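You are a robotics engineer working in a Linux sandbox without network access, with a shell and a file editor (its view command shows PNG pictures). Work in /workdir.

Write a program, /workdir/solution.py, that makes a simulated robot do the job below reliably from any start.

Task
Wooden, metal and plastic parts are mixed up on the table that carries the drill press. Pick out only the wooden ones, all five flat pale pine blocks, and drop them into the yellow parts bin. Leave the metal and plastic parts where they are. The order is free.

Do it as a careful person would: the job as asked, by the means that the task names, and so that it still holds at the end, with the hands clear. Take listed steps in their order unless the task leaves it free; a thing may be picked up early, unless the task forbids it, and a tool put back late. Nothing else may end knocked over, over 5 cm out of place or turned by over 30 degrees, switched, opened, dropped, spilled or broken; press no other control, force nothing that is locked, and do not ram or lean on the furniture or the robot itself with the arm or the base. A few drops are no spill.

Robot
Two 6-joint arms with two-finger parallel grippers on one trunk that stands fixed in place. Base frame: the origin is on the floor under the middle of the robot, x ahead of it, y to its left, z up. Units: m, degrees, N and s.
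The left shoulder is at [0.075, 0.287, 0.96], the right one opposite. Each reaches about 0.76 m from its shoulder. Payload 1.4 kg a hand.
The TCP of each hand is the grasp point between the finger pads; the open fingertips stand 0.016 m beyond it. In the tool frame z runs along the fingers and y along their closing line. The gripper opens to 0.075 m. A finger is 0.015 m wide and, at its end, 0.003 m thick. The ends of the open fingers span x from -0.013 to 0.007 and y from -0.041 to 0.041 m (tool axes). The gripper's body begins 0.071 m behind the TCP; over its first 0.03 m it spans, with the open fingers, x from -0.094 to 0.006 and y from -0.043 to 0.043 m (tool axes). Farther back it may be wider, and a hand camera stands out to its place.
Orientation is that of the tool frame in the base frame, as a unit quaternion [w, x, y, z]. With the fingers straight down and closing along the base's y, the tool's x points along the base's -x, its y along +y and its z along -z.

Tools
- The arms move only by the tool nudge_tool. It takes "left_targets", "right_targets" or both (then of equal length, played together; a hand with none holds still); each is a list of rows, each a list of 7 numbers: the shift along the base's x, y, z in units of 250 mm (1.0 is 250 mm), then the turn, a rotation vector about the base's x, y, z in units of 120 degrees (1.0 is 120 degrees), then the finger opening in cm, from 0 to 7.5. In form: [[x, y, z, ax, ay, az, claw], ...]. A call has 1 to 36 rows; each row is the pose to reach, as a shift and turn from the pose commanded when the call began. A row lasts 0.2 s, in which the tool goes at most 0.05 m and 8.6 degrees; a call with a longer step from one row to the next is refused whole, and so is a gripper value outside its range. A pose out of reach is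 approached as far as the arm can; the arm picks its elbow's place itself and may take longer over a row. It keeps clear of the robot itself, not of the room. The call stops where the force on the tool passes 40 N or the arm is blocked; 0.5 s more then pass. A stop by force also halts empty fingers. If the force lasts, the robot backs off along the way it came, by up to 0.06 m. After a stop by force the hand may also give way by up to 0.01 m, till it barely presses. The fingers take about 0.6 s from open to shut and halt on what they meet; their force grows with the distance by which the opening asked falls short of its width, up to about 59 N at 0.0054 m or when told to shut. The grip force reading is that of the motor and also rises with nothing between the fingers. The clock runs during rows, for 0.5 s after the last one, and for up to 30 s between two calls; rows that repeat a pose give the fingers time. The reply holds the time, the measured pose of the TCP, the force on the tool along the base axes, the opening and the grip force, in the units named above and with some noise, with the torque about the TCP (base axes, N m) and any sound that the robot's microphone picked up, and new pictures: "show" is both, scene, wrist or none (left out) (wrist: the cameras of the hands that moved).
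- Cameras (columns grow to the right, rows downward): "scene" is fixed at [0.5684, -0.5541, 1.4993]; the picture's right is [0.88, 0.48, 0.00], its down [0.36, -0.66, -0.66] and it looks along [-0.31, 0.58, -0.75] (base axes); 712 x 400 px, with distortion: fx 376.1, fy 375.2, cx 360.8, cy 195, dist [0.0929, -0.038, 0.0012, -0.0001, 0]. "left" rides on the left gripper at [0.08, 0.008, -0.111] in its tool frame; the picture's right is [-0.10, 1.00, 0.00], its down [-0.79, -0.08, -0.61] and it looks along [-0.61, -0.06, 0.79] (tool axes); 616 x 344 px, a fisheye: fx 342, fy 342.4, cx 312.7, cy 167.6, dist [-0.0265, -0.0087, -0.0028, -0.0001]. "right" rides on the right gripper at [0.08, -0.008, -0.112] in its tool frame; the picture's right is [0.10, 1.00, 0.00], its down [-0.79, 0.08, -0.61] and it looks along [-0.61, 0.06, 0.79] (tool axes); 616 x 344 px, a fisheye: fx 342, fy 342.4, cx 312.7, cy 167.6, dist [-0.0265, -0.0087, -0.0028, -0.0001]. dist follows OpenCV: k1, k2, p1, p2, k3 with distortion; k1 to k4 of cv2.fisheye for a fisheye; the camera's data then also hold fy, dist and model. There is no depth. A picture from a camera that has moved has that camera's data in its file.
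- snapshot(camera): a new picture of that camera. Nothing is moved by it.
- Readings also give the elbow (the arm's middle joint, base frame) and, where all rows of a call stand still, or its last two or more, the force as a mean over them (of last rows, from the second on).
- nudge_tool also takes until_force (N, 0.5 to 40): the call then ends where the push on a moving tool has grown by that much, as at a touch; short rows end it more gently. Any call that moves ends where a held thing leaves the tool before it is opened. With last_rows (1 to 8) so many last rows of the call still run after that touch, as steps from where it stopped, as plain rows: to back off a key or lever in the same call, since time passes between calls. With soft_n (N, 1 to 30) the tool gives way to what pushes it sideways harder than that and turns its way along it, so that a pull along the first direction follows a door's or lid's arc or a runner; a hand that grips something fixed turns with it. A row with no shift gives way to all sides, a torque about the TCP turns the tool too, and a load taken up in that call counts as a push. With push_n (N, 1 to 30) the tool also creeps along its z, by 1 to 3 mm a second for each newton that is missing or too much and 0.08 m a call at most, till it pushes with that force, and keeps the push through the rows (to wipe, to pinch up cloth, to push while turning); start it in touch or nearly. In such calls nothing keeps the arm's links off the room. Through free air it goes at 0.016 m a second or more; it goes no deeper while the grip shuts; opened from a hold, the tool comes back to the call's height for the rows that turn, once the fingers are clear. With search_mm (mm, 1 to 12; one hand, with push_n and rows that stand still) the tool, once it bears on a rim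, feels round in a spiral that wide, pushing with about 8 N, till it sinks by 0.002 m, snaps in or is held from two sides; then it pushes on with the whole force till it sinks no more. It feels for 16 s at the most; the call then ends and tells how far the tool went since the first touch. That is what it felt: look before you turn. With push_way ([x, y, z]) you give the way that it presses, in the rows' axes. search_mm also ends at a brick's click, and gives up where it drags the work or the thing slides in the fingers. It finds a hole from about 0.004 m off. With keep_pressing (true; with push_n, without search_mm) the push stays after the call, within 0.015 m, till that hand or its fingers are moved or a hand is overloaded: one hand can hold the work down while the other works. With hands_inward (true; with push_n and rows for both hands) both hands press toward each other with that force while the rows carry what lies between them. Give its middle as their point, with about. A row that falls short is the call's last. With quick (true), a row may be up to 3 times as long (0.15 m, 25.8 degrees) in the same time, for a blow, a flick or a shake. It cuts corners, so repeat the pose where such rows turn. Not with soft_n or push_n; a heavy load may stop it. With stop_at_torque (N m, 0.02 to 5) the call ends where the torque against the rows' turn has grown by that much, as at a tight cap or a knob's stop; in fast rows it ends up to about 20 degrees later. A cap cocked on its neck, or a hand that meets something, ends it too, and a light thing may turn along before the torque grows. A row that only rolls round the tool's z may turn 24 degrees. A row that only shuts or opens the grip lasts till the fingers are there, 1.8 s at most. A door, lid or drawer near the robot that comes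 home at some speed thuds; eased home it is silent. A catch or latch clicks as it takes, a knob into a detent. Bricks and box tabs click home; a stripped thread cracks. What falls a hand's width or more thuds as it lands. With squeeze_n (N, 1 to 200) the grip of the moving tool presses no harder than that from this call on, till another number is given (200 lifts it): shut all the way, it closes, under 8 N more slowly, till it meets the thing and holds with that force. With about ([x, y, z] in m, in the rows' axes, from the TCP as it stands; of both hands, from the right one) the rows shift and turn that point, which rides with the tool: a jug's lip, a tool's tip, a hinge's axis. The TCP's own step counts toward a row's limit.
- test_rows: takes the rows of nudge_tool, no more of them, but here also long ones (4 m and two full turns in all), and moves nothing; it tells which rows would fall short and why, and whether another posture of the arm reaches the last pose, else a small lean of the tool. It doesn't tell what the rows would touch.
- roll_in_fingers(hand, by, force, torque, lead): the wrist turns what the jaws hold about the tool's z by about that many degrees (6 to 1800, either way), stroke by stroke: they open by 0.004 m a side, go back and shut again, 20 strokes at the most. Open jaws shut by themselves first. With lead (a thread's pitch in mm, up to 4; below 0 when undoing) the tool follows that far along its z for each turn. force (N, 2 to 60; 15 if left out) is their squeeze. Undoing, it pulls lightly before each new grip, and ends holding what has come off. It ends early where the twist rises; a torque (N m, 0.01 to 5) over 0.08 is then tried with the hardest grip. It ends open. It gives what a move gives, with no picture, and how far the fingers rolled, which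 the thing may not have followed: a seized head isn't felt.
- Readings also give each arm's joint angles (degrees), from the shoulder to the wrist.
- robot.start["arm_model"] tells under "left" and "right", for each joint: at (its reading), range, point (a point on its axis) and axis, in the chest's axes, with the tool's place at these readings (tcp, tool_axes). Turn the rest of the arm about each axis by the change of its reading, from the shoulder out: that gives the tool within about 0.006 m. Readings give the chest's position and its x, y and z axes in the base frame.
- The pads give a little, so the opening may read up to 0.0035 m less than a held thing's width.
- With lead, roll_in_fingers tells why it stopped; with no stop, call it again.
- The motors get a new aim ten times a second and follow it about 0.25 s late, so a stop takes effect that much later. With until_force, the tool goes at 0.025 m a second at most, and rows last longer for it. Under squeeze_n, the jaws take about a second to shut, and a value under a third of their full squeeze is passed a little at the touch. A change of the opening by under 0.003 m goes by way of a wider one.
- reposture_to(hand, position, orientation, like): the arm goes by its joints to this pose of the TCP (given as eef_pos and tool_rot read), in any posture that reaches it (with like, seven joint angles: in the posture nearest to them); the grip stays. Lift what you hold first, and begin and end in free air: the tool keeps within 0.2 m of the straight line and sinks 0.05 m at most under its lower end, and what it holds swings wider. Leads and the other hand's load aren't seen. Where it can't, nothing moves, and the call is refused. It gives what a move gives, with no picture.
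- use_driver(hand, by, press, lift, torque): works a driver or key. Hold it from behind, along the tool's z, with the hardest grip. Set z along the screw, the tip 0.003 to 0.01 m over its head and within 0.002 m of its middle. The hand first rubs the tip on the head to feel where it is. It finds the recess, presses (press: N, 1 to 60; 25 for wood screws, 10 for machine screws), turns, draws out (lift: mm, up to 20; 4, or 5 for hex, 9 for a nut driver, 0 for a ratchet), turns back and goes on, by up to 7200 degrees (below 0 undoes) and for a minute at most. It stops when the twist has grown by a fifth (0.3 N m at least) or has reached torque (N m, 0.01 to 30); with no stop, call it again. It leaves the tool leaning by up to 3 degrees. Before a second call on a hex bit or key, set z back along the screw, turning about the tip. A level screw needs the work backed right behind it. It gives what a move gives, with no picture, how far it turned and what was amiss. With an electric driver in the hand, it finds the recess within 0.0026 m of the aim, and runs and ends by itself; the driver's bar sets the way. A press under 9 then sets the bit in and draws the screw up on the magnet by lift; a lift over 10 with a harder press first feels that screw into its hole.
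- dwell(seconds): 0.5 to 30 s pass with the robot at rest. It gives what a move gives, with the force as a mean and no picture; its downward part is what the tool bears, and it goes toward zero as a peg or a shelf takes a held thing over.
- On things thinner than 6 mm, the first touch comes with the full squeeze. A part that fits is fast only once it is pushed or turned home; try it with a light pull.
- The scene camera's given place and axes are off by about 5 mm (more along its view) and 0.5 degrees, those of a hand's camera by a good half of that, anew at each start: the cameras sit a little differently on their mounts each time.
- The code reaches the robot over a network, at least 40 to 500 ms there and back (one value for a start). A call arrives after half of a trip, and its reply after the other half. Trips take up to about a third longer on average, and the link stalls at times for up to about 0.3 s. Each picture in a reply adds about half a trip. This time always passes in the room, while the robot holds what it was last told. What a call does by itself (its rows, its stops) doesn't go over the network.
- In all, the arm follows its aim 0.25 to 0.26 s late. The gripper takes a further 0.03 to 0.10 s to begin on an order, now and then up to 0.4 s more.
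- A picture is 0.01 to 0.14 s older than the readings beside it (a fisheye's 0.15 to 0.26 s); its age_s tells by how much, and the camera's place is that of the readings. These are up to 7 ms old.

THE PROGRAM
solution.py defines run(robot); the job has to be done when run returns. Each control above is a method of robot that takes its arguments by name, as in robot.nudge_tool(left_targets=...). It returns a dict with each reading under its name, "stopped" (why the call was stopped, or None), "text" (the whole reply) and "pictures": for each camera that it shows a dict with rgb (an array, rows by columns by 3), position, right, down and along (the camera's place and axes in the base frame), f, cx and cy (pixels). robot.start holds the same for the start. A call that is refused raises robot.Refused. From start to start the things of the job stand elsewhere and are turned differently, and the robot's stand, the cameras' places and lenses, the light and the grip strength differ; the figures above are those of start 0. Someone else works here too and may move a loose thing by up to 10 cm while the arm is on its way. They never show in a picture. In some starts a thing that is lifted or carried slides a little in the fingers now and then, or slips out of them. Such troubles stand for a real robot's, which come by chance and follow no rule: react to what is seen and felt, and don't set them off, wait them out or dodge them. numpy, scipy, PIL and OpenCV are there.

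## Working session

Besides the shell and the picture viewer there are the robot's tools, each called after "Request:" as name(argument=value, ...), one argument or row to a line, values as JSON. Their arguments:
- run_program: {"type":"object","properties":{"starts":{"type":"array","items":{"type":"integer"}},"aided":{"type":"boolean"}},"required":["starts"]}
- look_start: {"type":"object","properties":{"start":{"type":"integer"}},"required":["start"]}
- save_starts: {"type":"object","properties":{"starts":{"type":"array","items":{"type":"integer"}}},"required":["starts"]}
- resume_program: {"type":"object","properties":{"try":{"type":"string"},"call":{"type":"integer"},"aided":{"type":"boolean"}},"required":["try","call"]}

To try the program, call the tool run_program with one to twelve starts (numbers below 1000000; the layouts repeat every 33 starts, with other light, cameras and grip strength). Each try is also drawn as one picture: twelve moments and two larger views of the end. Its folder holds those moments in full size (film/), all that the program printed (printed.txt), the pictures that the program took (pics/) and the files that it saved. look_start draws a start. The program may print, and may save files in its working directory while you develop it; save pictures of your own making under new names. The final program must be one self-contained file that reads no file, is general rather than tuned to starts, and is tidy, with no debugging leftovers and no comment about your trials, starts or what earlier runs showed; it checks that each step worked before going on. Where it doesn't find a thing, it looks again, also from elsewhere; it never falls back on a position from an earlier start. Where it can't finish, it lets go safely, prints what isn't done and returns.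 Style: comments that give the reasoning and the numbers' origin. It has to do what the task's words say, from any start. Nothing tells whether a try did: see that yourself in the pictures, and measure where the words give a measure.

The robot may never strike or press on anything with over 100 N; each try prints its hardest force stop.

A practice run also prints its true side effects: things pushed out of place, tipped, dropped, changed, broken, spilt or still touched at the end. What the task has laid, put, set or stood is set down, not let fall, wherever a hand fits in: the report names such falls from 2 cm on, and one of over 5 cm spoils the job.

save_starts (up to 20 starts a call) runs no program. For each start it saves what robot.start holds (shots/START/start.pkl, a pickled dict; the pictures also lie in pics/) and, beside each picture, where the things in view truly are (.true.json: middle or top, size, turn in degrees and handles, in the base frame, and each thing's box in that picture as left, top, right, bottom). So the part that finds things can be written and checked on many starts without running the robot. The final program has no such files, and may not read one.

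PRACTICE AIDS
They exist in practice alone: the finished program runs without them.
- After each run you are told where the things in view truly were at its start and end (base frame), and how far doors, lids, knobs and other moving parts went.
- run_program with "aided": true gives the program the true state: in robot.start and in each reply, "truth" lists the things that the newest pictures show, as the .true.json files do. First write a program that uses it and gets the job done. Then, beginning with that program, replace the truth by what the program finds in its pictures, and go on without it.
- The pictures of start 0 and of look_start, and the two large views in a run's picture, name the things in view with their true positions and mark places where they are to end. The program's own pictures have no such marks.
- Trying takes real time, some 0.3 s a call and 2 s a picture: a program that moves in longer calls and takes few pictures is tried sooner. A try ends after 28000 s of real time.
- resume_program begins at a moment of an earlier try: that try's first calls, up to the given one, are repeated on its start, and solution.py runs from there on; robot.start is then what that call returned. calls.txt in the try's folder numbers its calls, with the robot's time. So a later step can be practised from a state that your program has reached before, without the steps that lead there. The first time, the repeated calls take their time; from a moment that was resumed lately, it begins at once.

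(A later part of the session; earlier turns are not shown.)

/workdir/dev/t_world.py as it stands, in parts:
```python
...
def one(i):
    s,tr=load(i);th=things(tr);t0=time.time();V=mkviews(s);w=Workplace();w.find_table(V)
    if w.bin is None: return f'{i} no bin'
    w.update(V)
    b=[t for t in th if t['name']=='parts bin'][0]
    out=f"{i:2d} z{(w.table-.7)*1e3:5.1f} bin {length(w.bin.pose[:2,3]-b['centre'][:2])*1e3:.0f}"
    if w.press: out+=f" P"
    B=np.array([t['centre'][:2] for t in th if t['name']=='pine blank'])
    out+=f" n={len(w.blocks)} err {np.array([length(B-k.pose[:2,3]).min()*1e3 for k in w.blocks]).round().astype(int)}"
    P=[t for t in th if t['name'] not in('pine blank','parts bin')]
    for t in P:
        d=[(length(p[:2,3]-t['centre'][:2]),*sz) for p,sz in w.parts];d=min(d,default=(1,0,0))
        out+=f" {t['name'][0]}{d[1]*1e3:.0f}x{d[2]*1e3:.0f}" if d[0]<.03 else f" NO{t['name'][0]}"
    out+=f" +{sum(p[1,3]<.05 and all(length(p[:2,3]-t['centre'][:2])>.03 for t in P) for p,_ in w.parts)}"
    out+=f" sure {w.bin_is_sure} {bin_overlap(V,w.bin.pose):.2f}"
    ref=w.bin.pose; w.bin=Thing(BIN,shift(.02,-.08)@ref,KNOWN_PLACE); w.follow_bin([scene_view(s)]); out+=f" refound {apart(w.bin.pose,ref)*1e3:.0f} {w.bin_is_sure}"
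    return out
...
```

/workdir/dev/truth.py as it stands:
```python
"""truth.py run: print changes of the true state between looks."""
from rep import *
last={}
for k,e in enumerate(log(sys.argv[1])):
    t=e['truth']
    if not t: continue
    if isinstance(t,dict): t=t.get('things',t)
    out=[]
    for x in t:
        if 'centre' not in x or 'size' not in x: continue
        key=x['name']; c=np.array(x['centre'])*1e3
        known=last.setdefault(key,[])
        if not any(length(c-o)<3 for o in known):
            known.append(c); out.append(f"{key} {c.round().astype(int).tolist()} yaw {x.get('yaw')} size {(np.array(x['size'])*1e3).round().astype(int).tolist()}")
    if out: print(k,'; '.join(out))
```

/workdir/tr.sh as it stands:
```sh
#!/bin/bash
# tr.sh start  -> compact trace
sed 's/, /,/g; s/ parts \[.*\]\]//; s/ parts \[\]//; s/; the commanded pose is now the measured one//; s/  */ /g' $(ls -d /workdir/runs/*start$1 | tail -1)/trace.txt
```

View /workdir/runs/013_start15/film.png

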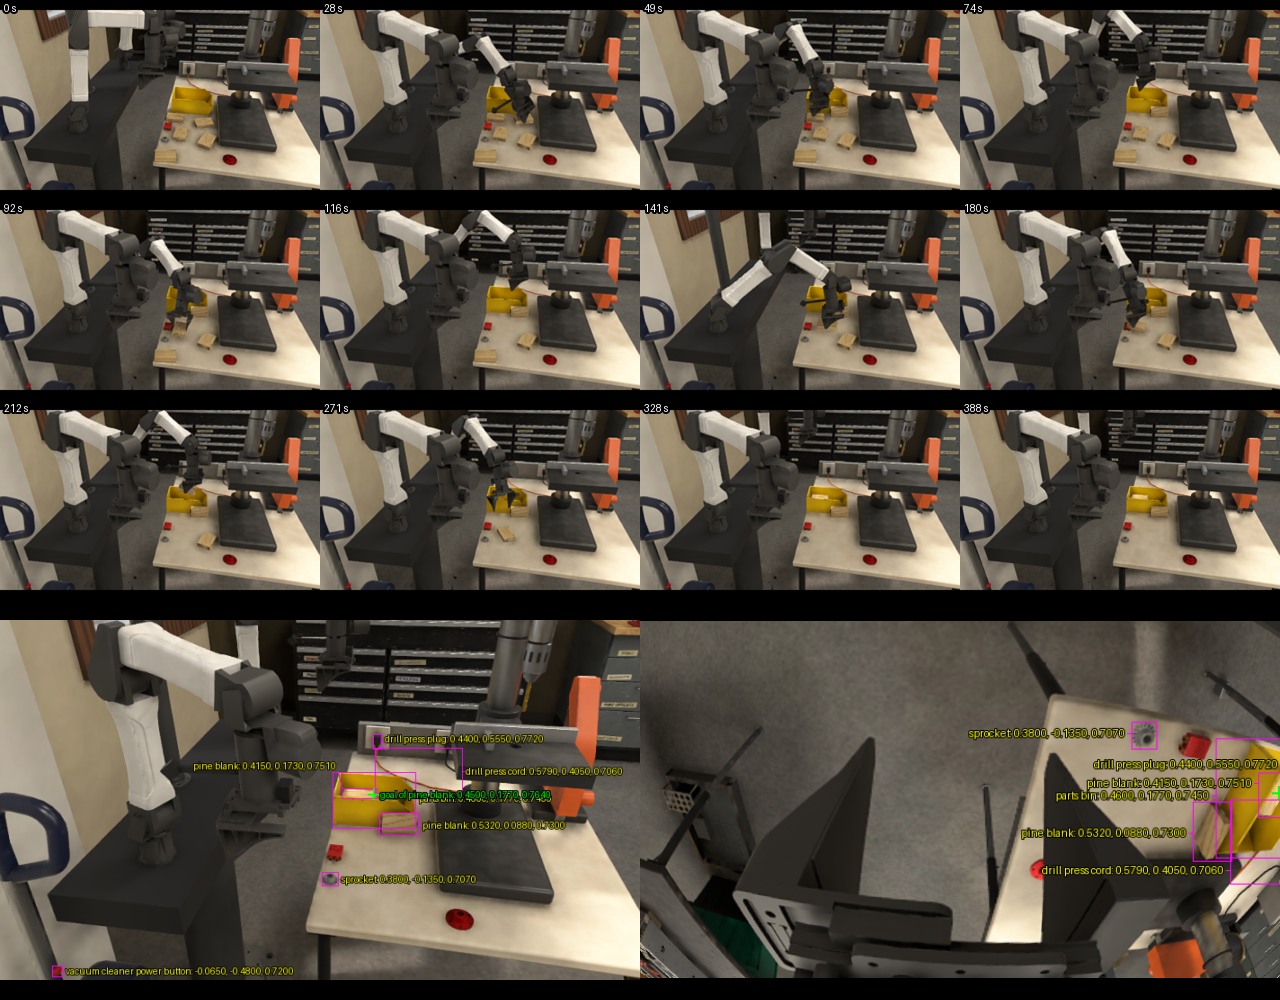

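```bash
cd /workdir/dev; for s in 10 16 6; do echo == $s; python truth.py t$s | sed 's/ size \[[^]]*\]//g; s/pine blank/B/g; s/, /,/g' | cut -c1-200 | tr '\n' '|'; echo; done; ../tr.sh 15 | head -14 | cut -c1-120;  ../tr.sh 10 | grep -E "^[A-Z]|look" | sed 's/corr \[[^]]*\] //; s/,([0-9]*,[0-9]*,[89][0-9])\]/]/' | cut -c1-200
```

```text
== 10
1 B [400,-276,709] yaw 90.0; parts bin [421,90,745] yaw -87.0; B [389,-32,709] yaw -2.0; B [426,-155,709] yaw 59.0; B [504,-291,709] yaw 77.0; B [535,-89,709] yaw 69.0; sprocket [330,-226,707] yaw 90.|3 B [389,-65,709] yaw -2.0|4 parts bin [449,120,745] yaw -89.0|6 B [383,-58,733] yaw -3.0|7 B [500,-14,719] yaw 18.0|10 B [419,-159,737] yaw 59.0|11 B [415,-143,709] yaw 120.0|14 B [408,-137,728] yaw 120.0|15 B [485,115,834] yaw -179.0|16 B [502,118,713] yaw -179.0|18 B [469,-19,709] yaw 28.0|24 B [464,-14,733] yaw 28.0|25 parts bin [448,126,745] yaw -89.0; B [412,199,827] yaw 180.0; B [501,123,713] yaw -179.0|27 B [415,131,827] yaw -178.0|28 B [406,126,713] yaw -178.0|31 B [396,-276,740] yaw 90.0|36 B [379,-110,718] yaw 105.0|39 B [372,-105,741] yaw 105.0|40 B [478,129,822] yaw -178.0|41 B [496,131,732] yaw -179.0|44 B [502,-292,738] yaw 77.0|45 B [417,-63,709] yaw 140.0|48 B [412,-58,734] yaw 140.0|49 B [475,-48,709] yaw -105.0|55 B [426,-37,737] yaw -107.0|56 B [411,123,830] yaw 1.0|57 B [401,126,732] yaw 2.0|59 B [459,-103,709] yaw 71.0|62 B [454,-99,733] yaw 71.0|63 B [481,124,855] yaw 2.0|64 B [508,127,751] yaw 1.0|
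== 16
1 B [459,-187,709] yaw 102.0; parts bin [490,184,745] yaw 90.0; B [391,51,709] yaw -14.0; B [450,-76,709] yaw 85.0; B [556,-96,709] yaw 103.0; B [563,51,709] yaw 174.0; sprocket [380,-126,707] yaw 90.|4 B [389,58,741] yaw -15.0|5 B [457,179,830] yaw 0.0; belt sander plug [680,555,772] yaw 0.0|6 B [441,183,713] yaw 0.0|9 B [446,-73,735] yaw 85.0|10 B [426,-32,718] yaw 77.0|14 B [423,-32,718] yaw 79.0; battery connector [377,-26,708] yaw 88.0|17 B [559,55,733] yaw 175.0|18 B [513,180,819] yaw -178.0|19 B [531,183,713] yaw -180.0|23 B [552,-93,731] yaw 102.0|24 B [311,-76,9] yaw 59.0|37 B [431,-35,709] yaw 81.0|64 B [434,-33,709] yaw 81.0|77 B [443,47,709] yaw 81.0|80 B [440,48,736] yaw 81.0|81 B [448,175,824] yaw 179.0|82 B [438,185,732] yaw 180.0|86 B [457,-188,736] yaw 102.0|87 B [473,-83,709] yaw 121.0|90 B [465,-77,729] yaw 121.0|91 B [517,166,732] yaw 89.0|
== 6
1 B [327,-271,709] yaw 110.0; parts bin [373,122,745] yaw 101.0; B [350,-26,709] yaw 93.0; B [350,-126,709] yaw 85.0; B [468,-240,709] yaw 23.0; B [458,-71,709] yaw 159.0; drill press plug [340,505,77|4 B [348,-23,737] yaw 92.0|5 B [391,-19,720] yaw 159.0|8 B [381,-12,731] yaw 163.0; B [456,-66,735] yaw 158.0|9 B [374,-11,709] yaw 154.0; B [335,109,852] yaw -170.0|10 B [319,103,713] yaw -167.0|13 B [374,-9,739] yaw 154.0|14 B [407,98,734] yaw -151.0|18 B [347,-119,730] yaw 85.0|19 B [396,125,818] yaw -172.0|20 B [413,98,734] yaw -153.0; B [411,134,734] yaw -158.0|24 B [372,-243,709] yaw 106.0|28 B [368,-236,728] yaw 106.0|29 B [332,191,849] yaw 179.0; B [317,106,713] yaw -166.0|31 B [340,124,845] yaw -169.0|32 B [317,111,732] yaw -169.0|35 B [463,-241,738] yaw 23.0|36 B [385,-82,709] yaw 1.0|39 B [381,-77,734] yaw 1.0|40 B [404,126,824] yaw 11.0|41 B [411,131,773] yaw 11.0|
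 look 0 corr [-0.2 1.6 -0.7 -1.3 -0.6 -0.3] seen [(398,-246,8),(405,47,1),(448,-83,86),(573,-117,68),(557,26,17)] kept [
SURVEY []
 4.6 l n14 at [269,410,1000,0,0,0] lag [-1,0,-1] F [-2.1,-1.8,-2.2] w 0.0749 
 7.6 r n12 at [330,-200,981,25,-1,-28] lag [0,0,0] F [1.6,1.5,1.1] w 0.0749 
 look 1 corr [-0.5 -1.5 -2.5 -0.4 0.2 0.5] seen [(405,47,1),(572,-117,68),(557,25,17),(447,-83,85)] kept [(398,-246,8)] 
PICK ['left',(557,25,17)]
 11.5 r n13 at [270,-409,1000,0,0,0] lag [0,1,0] F [-2.3,2.2,-1.7] w 0.0749 
 16.5 l n22 at [478,1,824,17,-1,-36] lag [0,0,5] F [-2.9,5.0,0.2] w 0.0749 
 look 2 corr [-1.2 0.8 -3.9 0.3 0.8 -0.2] seen [(557,23,17),(572,-115,69)] kept [(405,47,1),(447,-83,85),(398,-246,8)] m
 19.2 l n 8 at [549,21,761,17,0,-36] lag [-1,0,6] F [-6.0,3.8,1.8] w 0.0749 
 20.0 l n 1 at [550,21,755,17,0,-36] lag [-1,0,5] F [-3.4,2.3,1.8] w 0.0749 
 look 3 corr [-2.7 -1.4 -0.5 0. 0.2 -0.3] seen [(558,23,17),(574,-115,67)] kept [(405,47,1),(447,-83,85),(398,-246,8)] m
 21.4 l n 2 at [548,19,747,17,0,-36] lag [-2,-1,5] F [-6.5,2.8,2.1] w 0.0749 
 22.4 l n 2 at [553,18,742,17,-1,-36] lag [0,-3,7] F [-1.0,0.3,0.9] w 0.0749 
 look 0 seen [(393,-277,90),(418,-155,60),(527,-88,69),(381,-31,-2),(496,-291,77)] kept [] marks [(409,89,-177)]
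SURVEY []
 look 1 seen [(527,-89,69),(381,-31,-3),(496,-289,77),(419,-155,60)] kept [(393,-277,90)] marks [(409,90,-177)]
SLIDE ['right',(381,-31,-3)]
 look 2 seen [(419,-154,60),(527,-89,69),(382,-31,-3),(394,-278,90)] kept [(496,-289,77)] marks [(406,90,-178)]
 look 3 seen [(393,-274,90),(526,-86,69),(419,-151,60),(496,-288,77),(381,-62,-3)] kept [] marks [(407,88,-178)]
PICK ['left',(381,-62,-3)]
 look 4 seen [(524,-87,68),(394,-274,90),(419,-152,60),(381,-63,-3),(495,-287,77)] kept [] marks [(408,91,-178)]
 look 5 seen [(524,-87,68),(394,-274,90),(382,-63,-3),(496,-287,78),(420,-153,60)] kept [] marks [(409,91,-178)]
 look 6 seen [(394,-275,90),(496,-287,78),(420,-153,59),(525,-86,68)] kept [] marks [(409,91,-178)] held [-3.1 -0.1 10.5] -21
SABOTAGE block
SETBACK ('sabotage: block',)
FIND_AGAIN []
 look 7 seen [(496,-288,78),(393,-274,90),(419,-152,59),(493,-13,-163,'z716',0,22),(526,-87,69)] kept [] marks [(409,91,-178)]
PICK ['right',(419,-152,59)]
 look 8 seen [(418,-153,59),(496,-287,77),(528,-88,69),(486,-22,-159,'z724',3,20)] kept [(393,-274,90)] marks [(409,91,-178)]
 look 9 seen [(418,-153,59),(497,-287,77)] kept [(528,-88,69),(486,-22,-159,'z724',3,20),(393,-274,90)] marks [(409,91,-178)]
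 look 10 seen [(497,-287,77)] kept [(528,-88,69),(486,-22,-159,'z724',3,20),(393,-274,90)] marks [(409,91,-178)] held [-0.8 0.1 11.2] -13
HAND_OVER ['right']
 look 11 seen [(409,-141,120),(528,-88,69),(491,-22,-166,'z722',-2,19),(394,-273,90)] kept [(497,-287,77)] marks [(444,120,-179)]
PICK ['left',(409,-141,120)]
 look 12 seen [(409,-141,120),(496,-288,78),(394,-274,90),(529,-87,69)] kept [(491,-22,-166,'z722',-2,19)] marks [(444,120,-179)]
 look 13 seen [(497,-288,77),(409,-140,120),(394,-275,90),(529,-87,69)] kept [(491,-22,-166,'z722',-2,19)] marks [(444,120,-179)]
 look 14 seen [(498,-288,77),(529,-87,69)] kept [(394,-275,90),(491,-22,-166,'z722',-2,19)] marks [(444,120,-179)] held [-2. -0. 13.4] -24
STORE ['left']
 look 15 seen [(529,-86,69),(498,-288,77)] kept [(394,-275,90),(491,-22,-166,'z722',-2,19)] marks [(444,121,-180)] held [-2.1 0.1 13.5] -25
 look 16 seen [(530,-89,69)] kept [(498,-288,77),(394,-275,90),(491,-22,-166,'z722',-2,19)] marks [(443,122,-179)]
SLIDE ['right',(491,-22,-166,'z722',-2,19)]
 look 17 seen [(394,-275,90),(492,-11,17)] kept [(530,-89,69),(498,-288,77)] marks [(443,123,-178)]
 look 18 seen [(497,-289,78),(528,-87,68),(462,-21,18)] kept [(394,-275,90)] marks [(442,121,-179)]
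PICK ['left',(462,-21,18)]
 look 19 seen [(497,-287,78),(529,-89,68),(394,-274,90),(462,-20,19)] kept [] marks [(440,120,-180)]
 look 20 seen [(528,-88,67)] kept [(497,-287,78),(394,-274,90),(462,-20,19)] marks [(443,120,-180)]
SETBACK ('a block is no longer where it was',)
FIND_AGAIN []
 look 21 seen [(497,-288,78),(394,-274,90),(465,-20,24),(530,-87,68)] kept [] marks [(443,122,-179)]
PICK ['left',(465,-20,24)]
 look 22 seen [(497,-288,77),(465,-19,27),(530,-88,68),(394,-273,90)] kept [] marks [(444,122,-180)]
 look 23 seen [(465,-18,27),(530,-88,68),(498,-289,76),(394,-274,90)] kept [] marks [(443,122,-180)]
 look 24 seen [(530,-89,68),(394,-274,90),(498,-289,76)] kept [] marks [(441,122,180)] held [-4.7 0. 9.9] 13
SABOTAGE bin
STORE ['left']
 look 25 seen [(498,-290,76),(530,-88,68)] kept [(394,-274,90)] marks [(438,202,180)] held [-4.9 -0.1 9.7] 13
SETBACK ('the bin is not seen under the hand',)
 look 26 seen [(498,-290,76),(529,-88,68)] kept [(394,-274,90)] marks [(441,129,-178)] held [-4.9 -0.1 9.8] 13
STORE ['left']
 look 27 seen [(497,-289,77),(529,-88,67),(393,-276,90)] kept [] marks [(442,129,-178)] held [-4.7 -0. 10.1] 13
 look 28 seen [(498,-289,77),(530,-88,67),(394,-276,90)] kept [] marks [(441,130,-178)]
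PICK ['right',(394,-276,90)]
 look 29 seen [(394,-275,90),(498,-290,77)] kept [(530,-88,67)] marks [(441,130,-178)]
 look 30 seen [(394,-276,90),(498,-291,77)] kept [(530,-88,67)] marks [(441,130,-178)]
 look 31 seen [(498,-290,77)] kept [(530,-88,67)] marks [(441,130,-178)] held [-2.2 0. 11.1] -12
HAND_OVER ['right']
 look 32 seen [(408,-141,120),(499,-289,77)] kept [(530,-88,67)] marks [(441,130,-178)]
PICK ['left',(408,-141,120)]
 look 33 seen [(408,-142,120),(498,-289,78),(530,-88,68)] kept [] marks [(441,130,-178)]
 look 34 seen [(498,-289,77),(408,-143,120),(530,-88,68)] kept [] marks [(441,130,-178)]
 look 35 seen [(499,-289,77),(530,-88,69)] kept [] marks [(441,130,-178)] held [-2. -0. 11.9] -24
SABOTAGE part
SETBACK ('sabotage: part',)
FIND_AGAIN []
 look 36 seen [(498,-289,77),(374,-108,104,'z721',-2,22)] kept [(530,-88,69)] marks [(441,129,-178)]
PICK ['left',(374,-108,104,'z721',-2,22)]
 look 37 seen [(498,-289,77),(375,-108,104,'z718',1,18),(531,-87,68)] kept [] marks [(441,129,-178)]
 look 38 seen [(498,-289,77),(529,-88,69),(375,-111,104,'z717',0,18)] kept [] marks [(441,129,-178)]
 look 39 seen [(530,-88,69),(498,-290,77)] kept [] marks [(441,129,-178)] held [ 1.1 -0.1 14.2] -25
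STORE ['left']
 look 40 seen [(530,-88,69)] kept [(498,-290,77)] marks [(441,129,-179)] held [ 0.9 0.1 14.1] -24
 look 41 seen [(530,-88,69)] kept [(498,-290,77)] marks [(441,129,-179)]
PICK ['right',(498,-290,77)]
 look 42 seen [(498,-289,77)] kept [(530,-88,69)] marks [(441,129,-179)]
 look 43 seen [(498,-290,77)] kept [(530,-88,69)] marks [(441,129,-179)]
 look 44 seen [] kept [(530,-88,69)] marks [(441,129,-179)] held [-3.4 0. 13.1] -12
HAND_OVER ['right']
 look 45 seen [(411,-61,140),(529,-87,69)] kept [] marks [(442,129,-179)]
PICK ['left',(411,-61,140)]
 look 46 seen [(411,-62,140),(528,-89,69)] kept [] marks [(441,132,-179)]
 look 47 seen [(413,-61,140),(530,-87,69)] kept [] marks [(441,129,-180)]
 look 48 seen [(529,-88,69)] kept [] marks [(442,129,180)] held [-3.3 -0. 8.6] -13
SABOTAGE rim
SETBACK ('sabotage: rim',)
FIND_AGAIN []
 look 49 seen [] kept [(529,-88,69)] marks [(441,127,-179)]
 look 50 seen [(473,-50,73,'z707',-5,13)] kept [(529,-88,69)] marks [(440,126,-179)]
SLIDE ['right',(473,-50,73,'z707',-5,13)]
 look 51 seen [(469,-48,75),(529,-88,69)] kept [] marks [(441,127,-178)]
 look 52 seen [(427,-39,73),(532,-88,69)] kept [] marks [(444,127,-178)]
PICK ['left',(427,-39,73)]
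 look 53 seen [(426,-40,73),(532,-88,69)] kept [] marks [(443,128,-178)]
 look 54 seen [(427,-40,73),(532,-89,68)] kept [] marks [(442,130,-179)]
 look 55 seen [(533,-88,69)] kept [] marks [(442,128,-179)] held [-3. 0.1 12. ] 1
STORE ['left']
 look 56 seen [(533,-87,68)] kept [] marks [(442,127,-178)] held [-2.8 0.2 11.8] 1
 look 57 seen [(532,-88,68)] kept [] marks [(444,127,-179)]
SLIDE ['right',(532,-88,68)]
 look 58 seen [(532,-88,68)] kept [] marks [(443,126,-178)]
 look 59 seen [(458,-99,70)] kept [] marks [(445,127,-177)]
PICK ['left',(458,-99,70)]
 look 60 seen [(457,-101,70)] kept [] marks [(445,127,-178)]
 look 61 seen [(456,-102,70)] kept [] marks [(445,127,-178)]
 look 62 seen [] kept [] marks [(444,127,-178)] held [-6. -0. 16.5] 12
SABOTAGE base
SABOTAGE not reachable
STORE ['left']
 look 63 seen [] kept [] marks [(444,128,-179)] held [-6.4 -0.2 17. ] 12
 look 64 seen [] kept [] marks [(442,126,-179)]
SURVEY []
 look 65 seen [] kept [] marks [(442,128,-179)]
 look 66 seen [] kept [] marks [(442,128,-180)]
 look 67 seen [] kept [] marks [(439,128,180)]
 look 68 seen [] kept [] marks [(436,128,180)]
WITHDRAW []
```

```bash
cd /workdir/dev; export OPENBLAS_NUM_THREADS=1; ../tr.sh 16 | grep -E "^[A-Z]|look" | sed 's/corr \[[^]]*\] //; s/ marks.*\]//' | cut -c1-170 | sed -n 12,135p; python rep.py old t15:6,22,29 t16:10,12,14,37 t10:20 t6:7
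```

```text
 look 6 seen [(562,-92,103),(569,55,173),(454,-70,85),(464,-183,102)] kept []
PICK ['left',(454,-70,85)]
 look 7 seen [(561,-92,103),(455,-71,85),(464,-183,101)] kept [(569,55,173)]
 look 8 seen [(561,-93,103),(464,-184,102),(455,-72,85)] kept [(569,55,173)]
 look 9 seen [(562,-92,103),(465,-184,102)] kept [(569,55,173)] -24
SABOTAGE part
SETBACK ('sabotage: part',)
FIND_AGAIN []
 look 10 seen [(464,-183,102),(561,-92,103),(429,-29,79,'z729',3,21)] kept [(569,55,173)]
PICK ['right',(429,-29,79,'z729',3,21)]
 look 11 seen [(559,-93,102),(569,55,174),(430,-26,76,'z721',1,16)] kept [(464,-183,102)]
 look 12 seen [(555,-92,102),(569,55,175),(428,-24,76,'z720',1,16)] kept [(464,-183,102)]
 look 13 seen [(556,-92,102),(568,56,175),(428,-26,76,'z721',2,17)] kept [(464,-183,102)]
SETBACK ('the fingers have missed a block',)
FIND_AGAIN []
 look 14 seen [(556,-91,103),(424,-26,79),(565,55,174)] kept [(464,-183,102)]
PICK ['left',(565,55,174)]
 look 15 seen [(558,-92,103),(568,55,174),(462,-183,102)] kept [(424,-26,79)]
 look 16 seen [(559,-90,103),(568,56,174)] kept [(462,-183,102),(424,-26,79)]
 look 17 seen [(559,-91,103)] kept [(462,-183,102),(424,-26,79)] -38
STORE ['left']
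 look 18 seen [(560,-90,103)] kept [(462,-183,102),(424,-26,79)] -35
 look 19 seen [(560,-92,103)] kept [(462,-183,102),(424,-26,79)]
 look 20 seen [(558,-91,103)] kept [(462,-183,102),(424,-26,79)]
PICK ['left',(558,-91,103)]
 look 21 seen [(559,-91,103),(462,-182,101),(426,-28,79)] kept []
 look 22 seen [(559,-91,103),(462,-183,101)] kept [(426,-28,79)]
 look 23 seen [(463,-183,101),(422,-29,79)] kept [] -35
SABOTAGE block
SETBACK ('sabotage: block',)
FIND_AGAIN []
 look 24 seen [(460,-185,102),(426,-27,80)] kept []
 look 25 seen [(425,-29,81),(460,-183,102)] kept []
SURVEY []
 look 26 seen [(461,-183,102)] kept [(425,-29,81)]
 look 27 seen [(462,-183,101)] kept [(425,-29,81)]
 look 28 seen [(460,-183,102),(427,-27,80)] kept []
 look 29 seen [(461,-183,102)] kept [(427,-27,80)]
 look 30 seen [(462,-185,102),(428,-27,80)] kept []
 look 31 seen [(427,-29,80)] kept [(462,-185,102)]
 look 32 seen [(458,-183,102),(431,-28,80)] kept []
 look 33 seen [(459,-185,102)] kept [(431,-28,80)]
 look 34 seen [(459,-188,102),(430,-26,80)] kept []
 look 35 seen [(460,-187,102)] kept [(430,-26,80)]
SLIDE ['right',(430,-26,80)]
 look 36 seen [(426,-27,81)] kept [(460,-187,102)]
 look 37 seen [(459,-184,102),(431,-33,82)] kept []
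SETBACK ('a block is no longer where it was',)
FIND_AGAIN []
 look 38 seen [(459,-184,101),(431,-33,81)] kept []
 look 39 seen [(430,-32,82),(459,-184,102)] kept []
SURVEY []
 look 40 seen [(432,-33,82),(460,-185,102)] kept []
 look 41 seen [(461,-185,102),(432,-33,82)] kept []
 look 42 seen [(460,-185,102),(432,-33,82)] kept []
 look 43 seen [(461,-185,102),(431,-32,82)] kept []
 look 44 seen [(432,-34,82),(461,-186,102)] kept []
 look 45 seen [(431,-35,82)] kept [(461,-186,102)]
 look 46 seen [(460,-186,102),(431,-33,81)] kept []
 look 47 seen [(460,-186,102),(431,-33,82)] kept []
 look 48 seen [(460,-188,102),(432,-34,82)] kept []
 look 49 seen [(460,-187,102),(432,-34,82)] kept []
SLIDE ['right',(432,-34,82)]
 look 50 seen [(430,-33,82),(459,-186,102)] kept []
SETBACK ('the fingertips meet nothing',)
FIND_AGAIN []
 look 51 seen [(429,-35,82),(457,-185,103)] kept []
 look 52 seen [(458,-186,102),(429,-33,82)] kept []
SURVEY []
 look 53 seen [(431,-34,82),(459,-186,102)] kept []
 look 54 seen [(460,-186,102),(431,-34,82)] kept []
 look 55 seen [(459,-186,102),(431,-34,82)] kept []
 look 56 seen [(460,-186,102),(430,-33,82)] kept []
 look 57 seen [(431,-35,82),(460,-187,102)] kept []
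 look 58 seen [(430,-35,82)] kept [(460,-187,102)]
 look 59 seen [(459,-186,102),(430,-34,82)] kept []
 look 60 seen [(459,-187,102),(430,-34,82)] kept []
 look 61 seen [(459,-188,102),(432,-35,81)] kept []
 look 62 seen [(460,-188,102),(431,-34,82)] kept []
SLIDE ['right',(431,-34,82)]
 look 63 seen [(429,-34,82),(458,-186,102)] kept []
SETBACK ('the fingertips meet nothing',)
FIND_AGAIN []
 look 64 seen [(431,-33,81),(457,-187,102)] kept []
 look 65 seen [(457,-187,102),(431,-31,81)] kept []
SURVEY []
 look 66 seen [(433,-32,81),(458,-187,102)] kept []
 look 67 seen [(459,-187,102),(433,-32,81)] kept []
 look 68 seen [(458,-187,101),(433,-32,81)] kept []
 look 69 seen [(459,-187,101),(432,-31,82)] kept []
 look 70 seen [(433,-33,82),(459,-188,102)] kept []
 look 71 seen [(432,-33,82)] kept [(459,-188,102)]
 look 72 seen [(458,-187,102),(432,-32,81)] kept []
 look 73 seen [(459,-188,102),(433,-33,81)] kept []
 look 74 seen [(458,-189,102),(433,-33,82)] kept []
 look 75 seen [(459,-188,102),(433,-32,82)] kept []
SLIDE ['left',(433,-32,82)]
 look 76 seen [(459,-188,102),(433,-33,81)] kept []
 look 77 seen [(460,-189,102),(442,43,82)] kept []
PICK ['left',(442,43,82)]
 look 78 seen [(443,46,82),(460,-190,102)] kept []
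 look 79 seen [(443,47,82)] kept [(460,-190,102)]
 look 80 seen [] kept [(460,-190,102)] -4
SABOTAGE base
SABOTAGE not reachable
STORE ['left']
 look 81 seen [(460,-189,102)] kept [] 2
 look 82 seen [(459,-188,102)] kept []
PICK ['right',(459,-188,102)]
 look 83 seen [(459,-188,102)] kept []
 look 84 seen [(459,-190,102)] kept []
 look 85 seen [(459,-191,102)] kept []
 look 86 seen [] kept [] -11
HAND_OVER ['right']
 look 87 seen [(469,-80,121)] kept []
PICK ['left',(469,-80,121)]
 look 88 seen [(471,-81,121)] kept []
 look 89 seen [(472,-81,121)] kept []
 look 90 seen [] kept [] -24
SABOTAGE inside
SETBACK ('sabotage: inside',)
FIND_AGAIN []
 look 91 seen [] kept []
 look 92 seen [] kept []
```

View /workdir/pics/z.png

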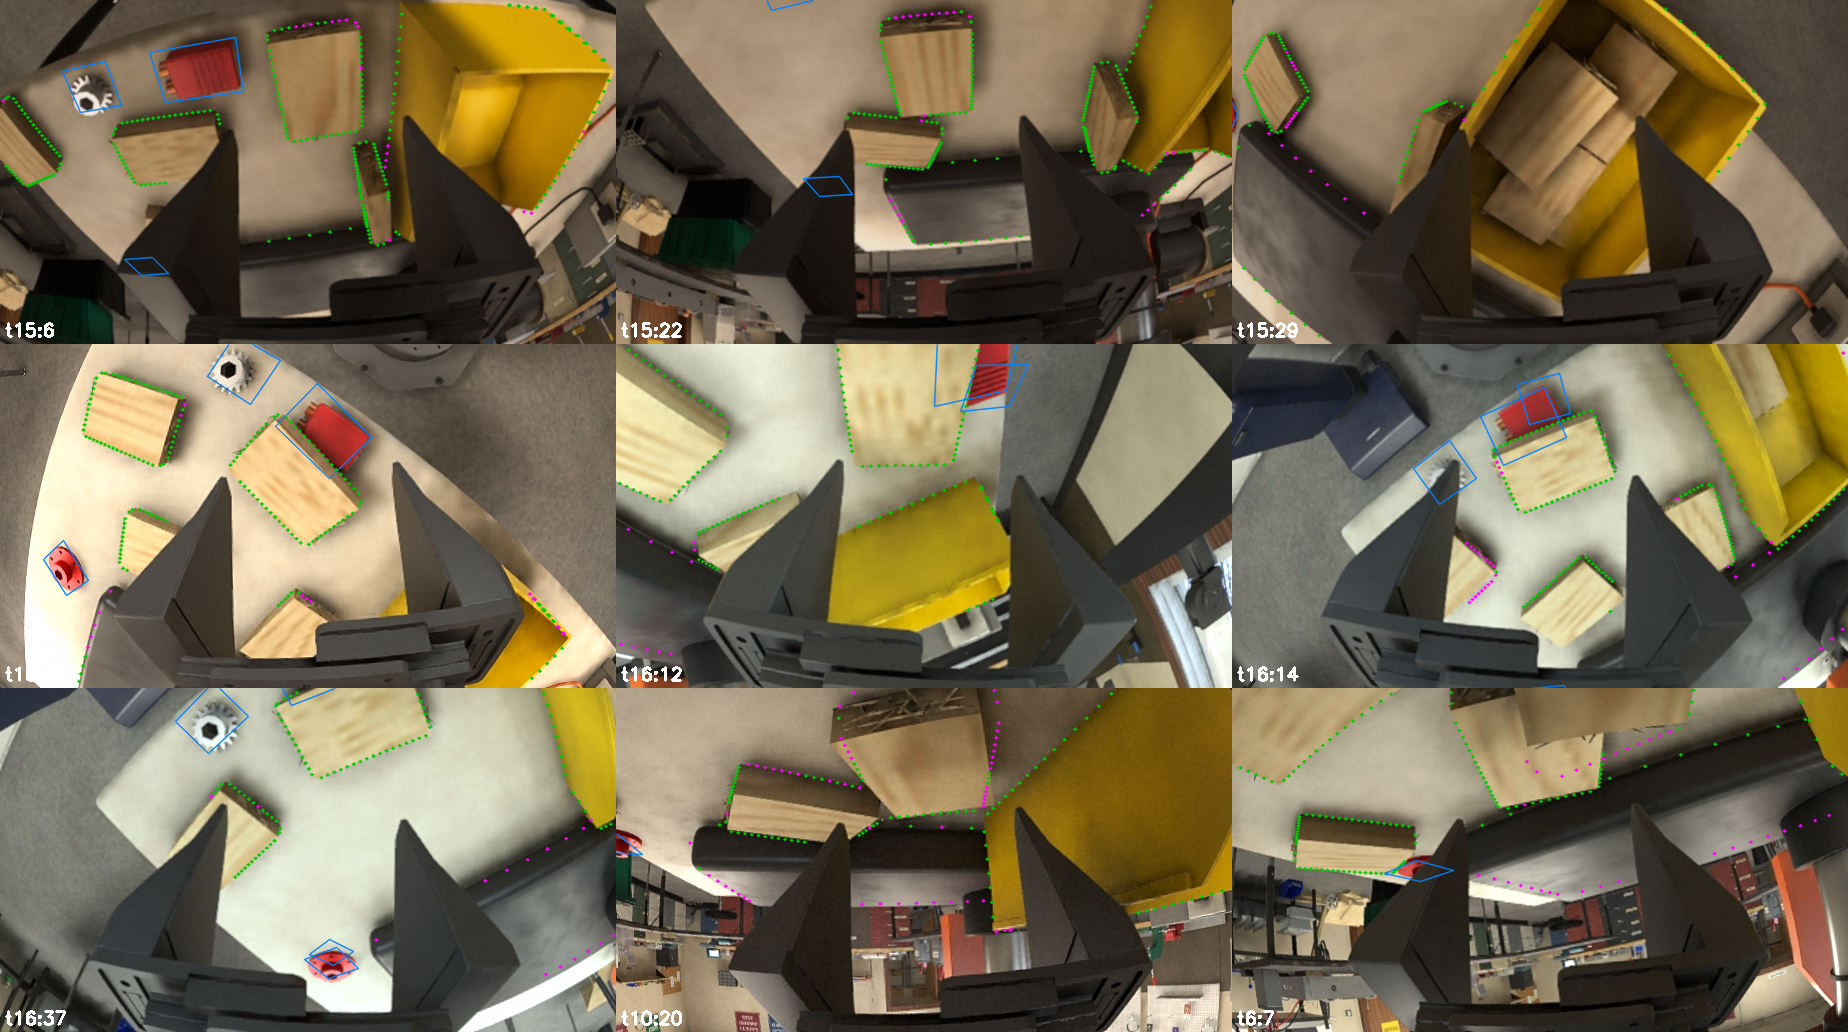

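```bash
cd /workdir/dev; export OPENBLAS_NUM_THREADS=1; ../tr.sh 16 | awk '/look (13|36|50|63|76) /{p=18} p>0{print; p--}' | cut -c1-150; echo; ../tr.sh 6 | awk '/look 4 /{p=42} p>0{print; p--}' | cut -c1-220;  ../tr.sh 6 | grep -B6 -A3 "no free path" | cut -c1-200
```

```text
 look 13 corr [ 0.6 -0.3 -0.6 -0.1 0.2 -0.1] seen [(556,-92,102),(568,56,175),(428,-26,76,'z721',2,17)] kept [(464,-183,102)] marks [(493,187,1),(762,
 99.5 r n 2 at [432,-30,772,77,23,-25] lag [-1,-2,-4] F [3.9,1.1,-0.7] w 0.075 
 100.5 r n 2 at [430,-31,765,77,23,-25] lag [0,0,-1] F [6.3,2.5,-2.1] w 0.075 
 101.5 r n 2 at [432,-31,763,77,23,-26] lag [2,1,4] F [-0.2,-0.4,1.2] w 0.075 
 102.5 r n 2 at [429,-32,751,77,24,-25] lag [1,1,6] F [0.3,0.8,1.5] w 0.075 
 103.5 r n 2 at [433,-33,749,77,24,-26] lag [3,2,13] F [-3.6,-0.6,3.2] w 0.0749 
 104.9 r n 2 at [433,-32,744,77,23,-26] lag [4,2,9] F [-1.5,-0.7,1.6] w 0.0 
SETBACK ('the fingers have missed a block',)
 106.1 r n 2 at [429,-33,745,77,25,-26] lag [0,2,9] F [-5.8,-1.8,3.5] w 0.0098 
 107.3 r n 3 at [424,-36,771,76,25,-25] lag [-5,-3,-10] F [6.1,2.1,-3.4] w 0.01 
 108.9 r n 2 at [424,-35,773,76,25,-25] lag [-5,-3,-9] F [-0.6,0.4,-1.5] w 0.075 
FIND_AGAIN []
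 116.0 r n32 at [406,-27,880,-40,-1,20] lag [-2,-1,-8] F [7.3,3.3,-0.2] w 0.075 
 look 14 corr [ 1.7 0.1 -0.4 -0.5 -0.2 0.7] seen [(556,-91,103),(424,-26,79),(565,55,174)] kept [(464,-183,102)] marks [(496,188,1),(762,77,89)]
PICK ['left',(565,55,174)]
 122.5 r n20 at [274,-412,1005,0,0,1] lag [4,-2,-2] F [1.5,0.3,-0.9] w 0.075 
 127.2 l n20 at [502,53,835,-6,7,-36] lag [-2,2,3] F [-3.8,4.2,0.4] w 0.075 
 look 15 corr [-1.4 -1.6 0.9 -0.1 0.7 -0.4] seen [(558,-92,103),(568,55,174),(462,-183,102)] kept [(424,-26,79)] marks [(494,188,2),(762,77,89)]
 look 36 corr [ 4.6 -1.3 1.9 -0.9 0. 0.3] seen [(426,-27,81)] kept [(460,-187,102)] marks [(492,189,0),(762,77,89)]
 291.4 r n 2 at [438,-13,849,-60,0,-1] lag [0,-1,5] F [-3.1,-3.0,-0.5] w 0.0 
 293.7 r n 8 at [440,-28,776,-40,1,-1] lag [1,0,8] F [-0.6,0.2,1.8] w 0.0 
 294.5 r n 1 at [436,-30,765,-40,0,0] lag [-2,-1,4] F [-6.1,-3.8,1.5] w 0.0 
 295.3 r n 1 at [439,-28,767,-40,0,0] lag [-1,0,4] F [-6.2,-3.0,0.7] w 0.0 
 296.3 r n 2 at [439,-29,760,-40,0,0] lag [-1,-1,3] F [-1.7,-0.4,0.7] w 0.0 
 297.3 r n 2 at [443,-26,755,-40,1,0] lag [3,2,5] F [1.1,0.9,1.7] w 0.0 
 298.3 r n 2 at [438,-27,748,-40,0,0] lag [3,3,7] F [0.5,0.3,1.8] w 0.0 
 299.1 r n 1 at [438,-28,742,-40,0,0] lag [2,2,8] F [-5.1,-2.5,2.2] w 0.0 
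 299.9 r n 1 at [438,-28,735,-40,0,0] lag [3,2,8] F [1.1,1.1,1.8] w 0.0 
 300.7 r n 1 at [438,-28,735,-40,0,0] lag [3,2,14] F [-2.0,-1.6,5.9] w 0.0 
 302.1 r n 4 at [447,-34,732,-40,1,1] lag [-1,7,12] F [-6.6,-3.1,2.7] w 0.0 
 303.7 r n 5 at [464,-52,725,-40,0,0] lag [0,4,5] F [-4.2,-2.6,2.2] w 0.0 
 305.1 r n 4 at [475,-59,724,-40,0,0] lag [-1,3,4] F [-5.9,-2.3,0.4] w 0.0 
 306.5 r n 4 at [488,-70,724,-40,0,0] lag [0,2,4] F [-6.5,-2.8,0.6] w 0.0 
 307.5 r n 2 at [489,-70,725,-40,0,0] lag [1,1,5] F [-4.0,-0.8,0.7] w 0.0 
 308.7 r n 3 at [487,-72,752,-40,0,0] lag [-1,-2,-9] F [4.4,2.3,-1.4] w 0.0 
 311.6 r n11 at [434,-66,834,-40,-1,0] lag [-1,-4,-8] F [-1.4,-0.4,-2.0] w 0.0 
 look 50 corr [ 2.7 -3.2 6.1 -1.2 0.2 0.5] seen [(430,-33,82),(459,-186,102)] kept [] marks [(492,187,0),(762,77,89)]
 415.4 r n 2 at [425,-18,853,-59,-1,-1] lag [1,2,4] F [-4.6,-3.4,0.6] w 0.0 
 421.5 r n27 at [428,-35,762,80,0,1] lag [-2,-2,-6] F [4.0,3.9,-1.0] w 0.0 
 422.3 r n 1 at [428,-34,766,80,0,0] lag [-3,-3,-7] F [3.4,1.5,-1.5] w 0.0 
 423.3 r n 2 at [432,-30,763,80,-1,-1] lag [0,0,0] F [6.3,5.3,-0.4] w 0.0 
 424.3 r n 2 at [430,-32,752,80,0,0] lag [0,1,6] F [-1.5,-3.0,1.7] w 0.0 
 425.1 r n 1 at [430,-32,744,80,0,0] lag [0,1,5] F [-4.3,-4.1,1.9] w 0.0 
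 425.9 r n 1 at [432,-31,740,80,0,-1] lag [2,3,8] F [1.7,1.1,2.5] w 0.0 
 426.6 r n 1 at [431,-32,730,80,0,-1] lag [1,2,6] F [0.1,0.1,1.6] w 0.0 
SETBACK ('the fingertips meet nothing',)
 427.9 r n 2 at [431,-32,730,80,0,-1] lag [2,2,5] F [1.8,0.8,1.1] w 0.01 
 429.1 r n 3 at [427,-35,757,80,0,0] lag [-4,-4,-9] F [0.5,-0.6,-1.6] w 0.01 
 430.4 r n 2 at [428,-35,760,80,0,0] lag [-3,-3,-6] F [0.2,-0.3,-1.5] w 0.0746 
FIND_AGAIN []
 437.1 r n30 at [412,-36,890,-40,0,19] lag [2,-3,2] F [-5.7,-3.6,-1.7] w 0.0746 
 look 51 corr [ 1.2 0.7 2.2 0.4 -0.2 0. ] seen [(429,-35,82),(457,-185,103)] kept [] marks [(492,186,1),(762,77,89)]
 442.6 r n19 at [274,-411,1008,0,0,0] lag [4,-1,1] F [2.9,-0.8,1.6] w 0.0746 
 446.5 l n16 at [433,188,890,0,0,4] lag [1,2,2] F [-5.2,1.8,-0.6] w 0.0748 
 look 63 corr [ 2.1 -3. 6. -1.1 0.2 0.5] seen [(429,-34,82),(458,-186,102)] kept [] marks [(490,186,1),(762,77,89)]
 535.6 r n 2 at [422,-21,853,-60,0,-1] lag [-1,-1,4] F [-4.4,-2.1,-0.2] w 0.0 
 537.9 r n 8 at [445,-35,774,-60,1,-1] lag [2,1,6] F [-1.8,-1.2,0.4] w 0.0 
 538.7 r n 1 at [442,-36,766,-60,0,0] lag [2,1,4] F [-7.0,-3.8,1.4] w 0.0 
 539.7 r n 2 at [441,-37,755,-60,0,0] lag [1,0,3] F [-2.3,-0.3,0.8] w 0.0 
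 540.7 r n 2 at [441,-37,747,-60,0,0] lag [0,-1,3] F [-3.2,-1.3,1.7] w 0.0 
 541.5 r n 1 at [442,-36,741,-60,0,0] lag [1,0,4] F [-3.0,-0.8,1.7] w 0.0 
 542.3 r n 1 at [444,-34,736,-60,0,0] lag [3,1,7] F [-1.0,-0.1,2.7] w 0.0 
 543.1 r n 1 at [444,-34,733,-60,0,0] lag [4,1,11] F [0.8,0.9,4.1] w 0.0 
SETBACK ('the fingertips meet nothing',)
 544.3 r n 2 at [445,-33,733,-60,1,1] lag [4,2,11] F [3.0,2.4,3.8] w 0.0098 
 545.5 r n 3 at [440,-37,758,-60,0,1] lag [-4,-4,-11] F [-0.3,0.4,-2.9] w 0.01 
 546.9 r n 2 at [441,-36,762,-60,0,0] lag [-3,-3,-7] F [-2.3,0.0,-1.2] w 0.0748 
FIND_AGAIN []
 549.6 r n10 at [408,-35,888,-40,0,19] lag [-1,-1,0] F [-5.4,-1.3,-0.9] w 0.0748 
 look 64 corr [ 0.5 1.7 1.6 0.4 -0.1 0.3] seen [(431,-33,81),(457,-187,102)] kept [] marks [(491,184,1),(762,77,89)]
 554.9 r n18 at [273,-412,1007,0,0,0] lag [3,-2,-1] F [3.7,-0.8,1.8] w 0.0748 
 558.8 l n16 at [433,188,891,0,0,4] lag [2,4,3] F [-5.8,1.4,-1.4] w 0.0748 
 look 76 corr [-2. -0.1 0.1 0.4 -0. 0. ] seen [(459,-188,102),(433,-33,81)] kept [] marks [(489,185,0),(762,77,89)]
 644.8 l n 2 at [382,-33,845,0,0,-15] lag [1,-1,3] F [0.7,0.0,0.8] w 0.0 
 647.1 l n 8 at [428,-31,772,0,0,-15] lag [-1,2,5] F [-5.5,4.2,1.5] w 0.0 
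 647.9 l n 1 at [430,-33,767,0,0,-15] lag [0,1,4] F [-4.7,4.7,1.0] w 0.0 
 648.9 l n 2 at [430,-33,762,0,0,-15] lag [1,1,6] F [-4.6,3.7,1.4] w 0.0 
 649.9 l n 2 at [431,-35,755,0,0,-15] lag [3,-1,8] F [-0.4,-0.8,1.0] w 0.0 
 650.9 l n 2 at [429,-33,746,0,0,-15] lag [3,-2,7] F [-0.4,-0.4,2.2] w 0.0 
 651.7 l n 1 at [429,-33,742,0,0,-15] lag [2,-2,11] F [1.5,-0.7,2.1] w 0.0 
 652.5 l n 1 at [429,-33,741,0,0,-15] lag [3,-2,17] F [-2.6,3.0,6.0] w 0.0 
 654.1 l n 5 at [430,-31,741,-1,-3,-15] lag [0,-20,17] F [1.9,-4.5,4.2] w 0.0 
 656.3 l n 8 at [443,3,741,0,-2,-16] lag [9,-26,17] F [2.1,-4.5,3.4] w 0.0 
 658.1 l n 6 at [443,30,740,0,0,-16] lag [13,-24,17] F [0.2,-3.1,6.1] w 0.0 
 659.7 l n 5 at [444,48,740,0,0,-15] lag [15,-26,16] F [3.6,-4.8,4.2] w 0.0 
 660.7 l n 2 at [443,49,740,0,0,-15] lag [17,-26,17] F [1.1,-4.0,4.1] w 0.0 
 662.1 l n 4 at [440,52,766,0,1,-14] lag [-3,2,-9] F [0.5,-0.2,-1.9] w 0.0 
 664.4 l n 8 at [394,36,836,0,0,-14] lag [0,0,-6] F [3.3,-2.6,-1.4] w 0.0 
 665.8 l n 2 at [393,37,837,0,1,-14] lag [-1,1,-6] F [-0.1,0.6,-1.1] w 0.075 
 look 77 corr [-0.6 -2.7 -0.2 0. -0. -0.1] seen [(460,-189,102),(442,43,82)] kept [] marks [(491,184,0),(762,77,89)]

 look 4 corr [ 1. 0.1 -1. -0. 0.2 0. ] seen [(464,-73,160)] kept [(355,-129,86),(475,-242,23),(333,-274,110)] marks [(377,118,11),(658,23,90)] held [-33.8 -0.1 7.2] -2
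SABOTAGE block
 35.6 l n17 at [420,-27,769,-42,0,-23] lag [-4,2,1] F [-3.2,2.9,0.9] w 0.0591 
 36.9 l n 2 at [420,-27,769,-42,0,-23] lag [-4,2,1] F [-4.4,3.0,1.4] w 0.075 
 38.0 l n 2 at [419,-25,777,-42,0,-22] lag [-5,3,-12] F [-0.4,0.6,-2.2] w 0.075 
 39.7 l n 2 at [420,-26,780,-42,0,-23] lag [-4,2,-9] F [1.3,-0.9,-2.5] w 0.0 
SETBACK ('sabotage: block',)
 41.0 l n 2 at [422,-27,780,-42,0,-23] lag [-3,1,-8] F [1.4,-2.5,-1.8] w 0.0101 
 42.5 l n 2 at [422,-27,780,-42,0,-23] lag [-2,2,-8] F [2.3,-1.7,-1.2] w 0.075 
FIND_AGAIN []
 46.1 l n14 at [387,-47,848,0,0,-10] lag [1,2,3] F [-2.8,4.7,-0.7] w 0.075 
 look 5 corr [ 3.2 -0.2 0.2 0.4 0.7 -0.5] seen [(475,-242,23),(334,-274,110),(464,-74,159),(356,-128,86),(393,-20,157,'z731',-20,20)] kept [] marks [(375,119,11),(658,23,90)]
PICK ['left',(464,-74,159)]
 50.5 l n12 at [383,-52,824,-21,7,-35] lag [0,1,-5] F [2.8,-3.3,-0.8] w 0.075 
 look 6 corr [-1. 2.5 -2.5 0.5 0.2 -0.2] seen [(475,-242,23),(334,-275,111),(465,-74,160),(355,-128,86)] kept [(393,-20,157,'z731',-20,20)] marks [(376,118,12),(658,23,90)]
 53.9 l n 8 at [456,-73,769,-20,7,-37] lag [-1,0,5] F [-4.8,6.3,1.2] w 0.075 
 54.8 l n 1 at [457,-73,765,-20,7,-36] lag [-1,-1,5] F [-7.0,7.0,2.0] w 0.075 
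 look 7 corr [-0.1 -2.7 2.3 0.1 0.1 -0.1] seen [(475,-242,22),(465,-73,160),(356,-127,86)] kept [(334,-275,111),(393,-20,157,'z731',-20,20)] marks [(375,118,12),(658,23,90)]
 56.5 l n 2 at [458,-75,760,-20,7,-36] lag [-1,-2,6] F [-5.2,5.3,2.3] w 0.075 
 57.6 l n 2 at [458,-72,748,-20,7,-36] lag [0,-3,6] F [1.7,-1.4,0.5] w 0.075 
 58.7 l n 2 at [459,-72,744,-20,7,-37] lag [1,-3,8] F [-0.2,-0.1,1.4] w 0.075 
 59.8 l n 2 at [456,-70,733,-20,7,-36] lag [-1,-1,6] F [-2.1,1.9,2.2] w 0.075 
 60.9 l n 2 at [456,-69,726,-20,7,-35] lag [-2,1,3] F [-4.1,4.4,0.6] w 0.075 
 62.7 l n 2 at [457,-71,727,-20,7,-36] lag [-1,-1,4] F [-2.6,2.4,1.2] w 0.0595 
 64.2 l n 4 at [453,-68,754,-20,8,-35] lag [-4,4,-11] F [1.2,-1.4,-2.5] w 0.0595 
 look 8 corr [ 0.3 0.8 -0.9 0.1 0.1 -0. ] seen [(475,-242,22),(355,-128,86),(490,0,-176),(449,-10,4,'z728',0,8)] kept [(334,-275,111)] marks [(375,118,11),(658,23,90)] held [-0.1 0. 15.9] -35
 66.2 l n 2 at [450,-62,778,-20,8,-33] lag [-4,5,-11] F [3.5,-5.9,-3.5] w 0.0595 
STORE ['left']
 71.1 l n18 at [341,111,871,12,0,5] lag [2,0,-2] F [3.3,-2.2,-0.1] w 0.0595 
 look 9 corr [-0.5 -1.8 1.7 -0.2 0.1 -0.2] seen [(475,-242,22),(356,-128,86),(334,-274,111),(376,-9,152,'z722',5,3)] kept [(490,0,-176)] marks [(374,118,11),(658,23,90)] held [ 1.2 -0.2 14.9] -35
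 73.3 l n 2 at [339,110,859,12,0,5] lag [3,1,2] F [0.0,-0.3,1.8] w 0.0595 
 74.5 l n 2 at [336,109,837,11,0,6] lag [3,1,3] F [1.4,-0.1,1.3] w 0.0595 
 75.6 l n 2 at [333,109,820,11,0,6] lag [3,1,3] F [1.2,0.6,0.1] w 0.0595 
 76.7 l n 2 at [330,109,801,11,0,6] lag [3,1,3] F [1.1,0.3,0.5] w 0.0595 
 77.8 l n 2 at [327,109,783,11,0,6] lag [3,1,3] F [0.6,-0.3,-0.5] w 0.0595 
 78.8 l n 2 at [326,107,766,11,0,6] lag [3,0,3] F [0.3,-0.4,1.2] w 0.0595 
 80.2 l n 2 at [325,107,766,11,0,6] lag [3,0,3] F [0.6,0.4,0.8] w 0.0693 
 82.3 l n 7 at [337,111,867,11,0,7] lag [-3,0,-5] F [-0.4,-0.1,-2.5] w 0.0693 
 83.6 l n 2 at [337,112,867,11,0,7] lag [-2,0,-5] F [0.5,-1.2,-1.2] w 0.075 
 look 10 corr [-0.5 -0.5 0.8 -0.1 0.1 0. ] seen [(356,-128,86),(475,-242,22),(334,-274,111),(379,-13,154)] kept [(490,0,-176)] marks [(375,119,11),(658,23,90)]
PICK ['left',(379,-13,154)]
 88.0 l n13 at [353,-16,832,-25,6,-1] lag [1,-1,4] F [-4.7,6.2,-1.0] w 0.075 
 161.1 l n 6 at [402,127,840,10,1,-17] lag [-3,2,-7] F [-0.1,0.3,-1.7] w 0.069 
 162.4 l n 2 at [403,126,841,10,0,-17] lag [-3,1,-6] F [1.2,-0.2,-1.5] w 0.075 
 look 20 corr [-1.1 -0. -0.3 -0.1 0.2 0.2] seen [(475,-241,23)] kept [(334,-276,110)] marks [(380,120,10),(658,23,90)]
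PICK ['left',(334,-276,110)]
 167.7 l n20 at [300,-175,827,-70,0,-36] lag [1,3,3] F [-2.6,4.5,0.8] w 0.075 
 look 21 corr [ 1.2 3.2 -2.5 1. -0. 0.3] seen [(474,-243,23),(334,-276,110)] kept [] marks [(380,120,10),(658,23,90)]
SETBACK ('there is no free path',)
FIND_AGAIN []
 176.5 l n34 at [276,-195,848,41,0,19] lag [2,1,3] F [-4.8,8.7,-0.1] w 0.075 
 look 22 corr [ 3.3 0.3 -0.1 0.6 -0.3 -0.4] seen [(332,-273,110),(474,-242,23)] kept [] marks [(379,120,11),(658,23,90)]
```

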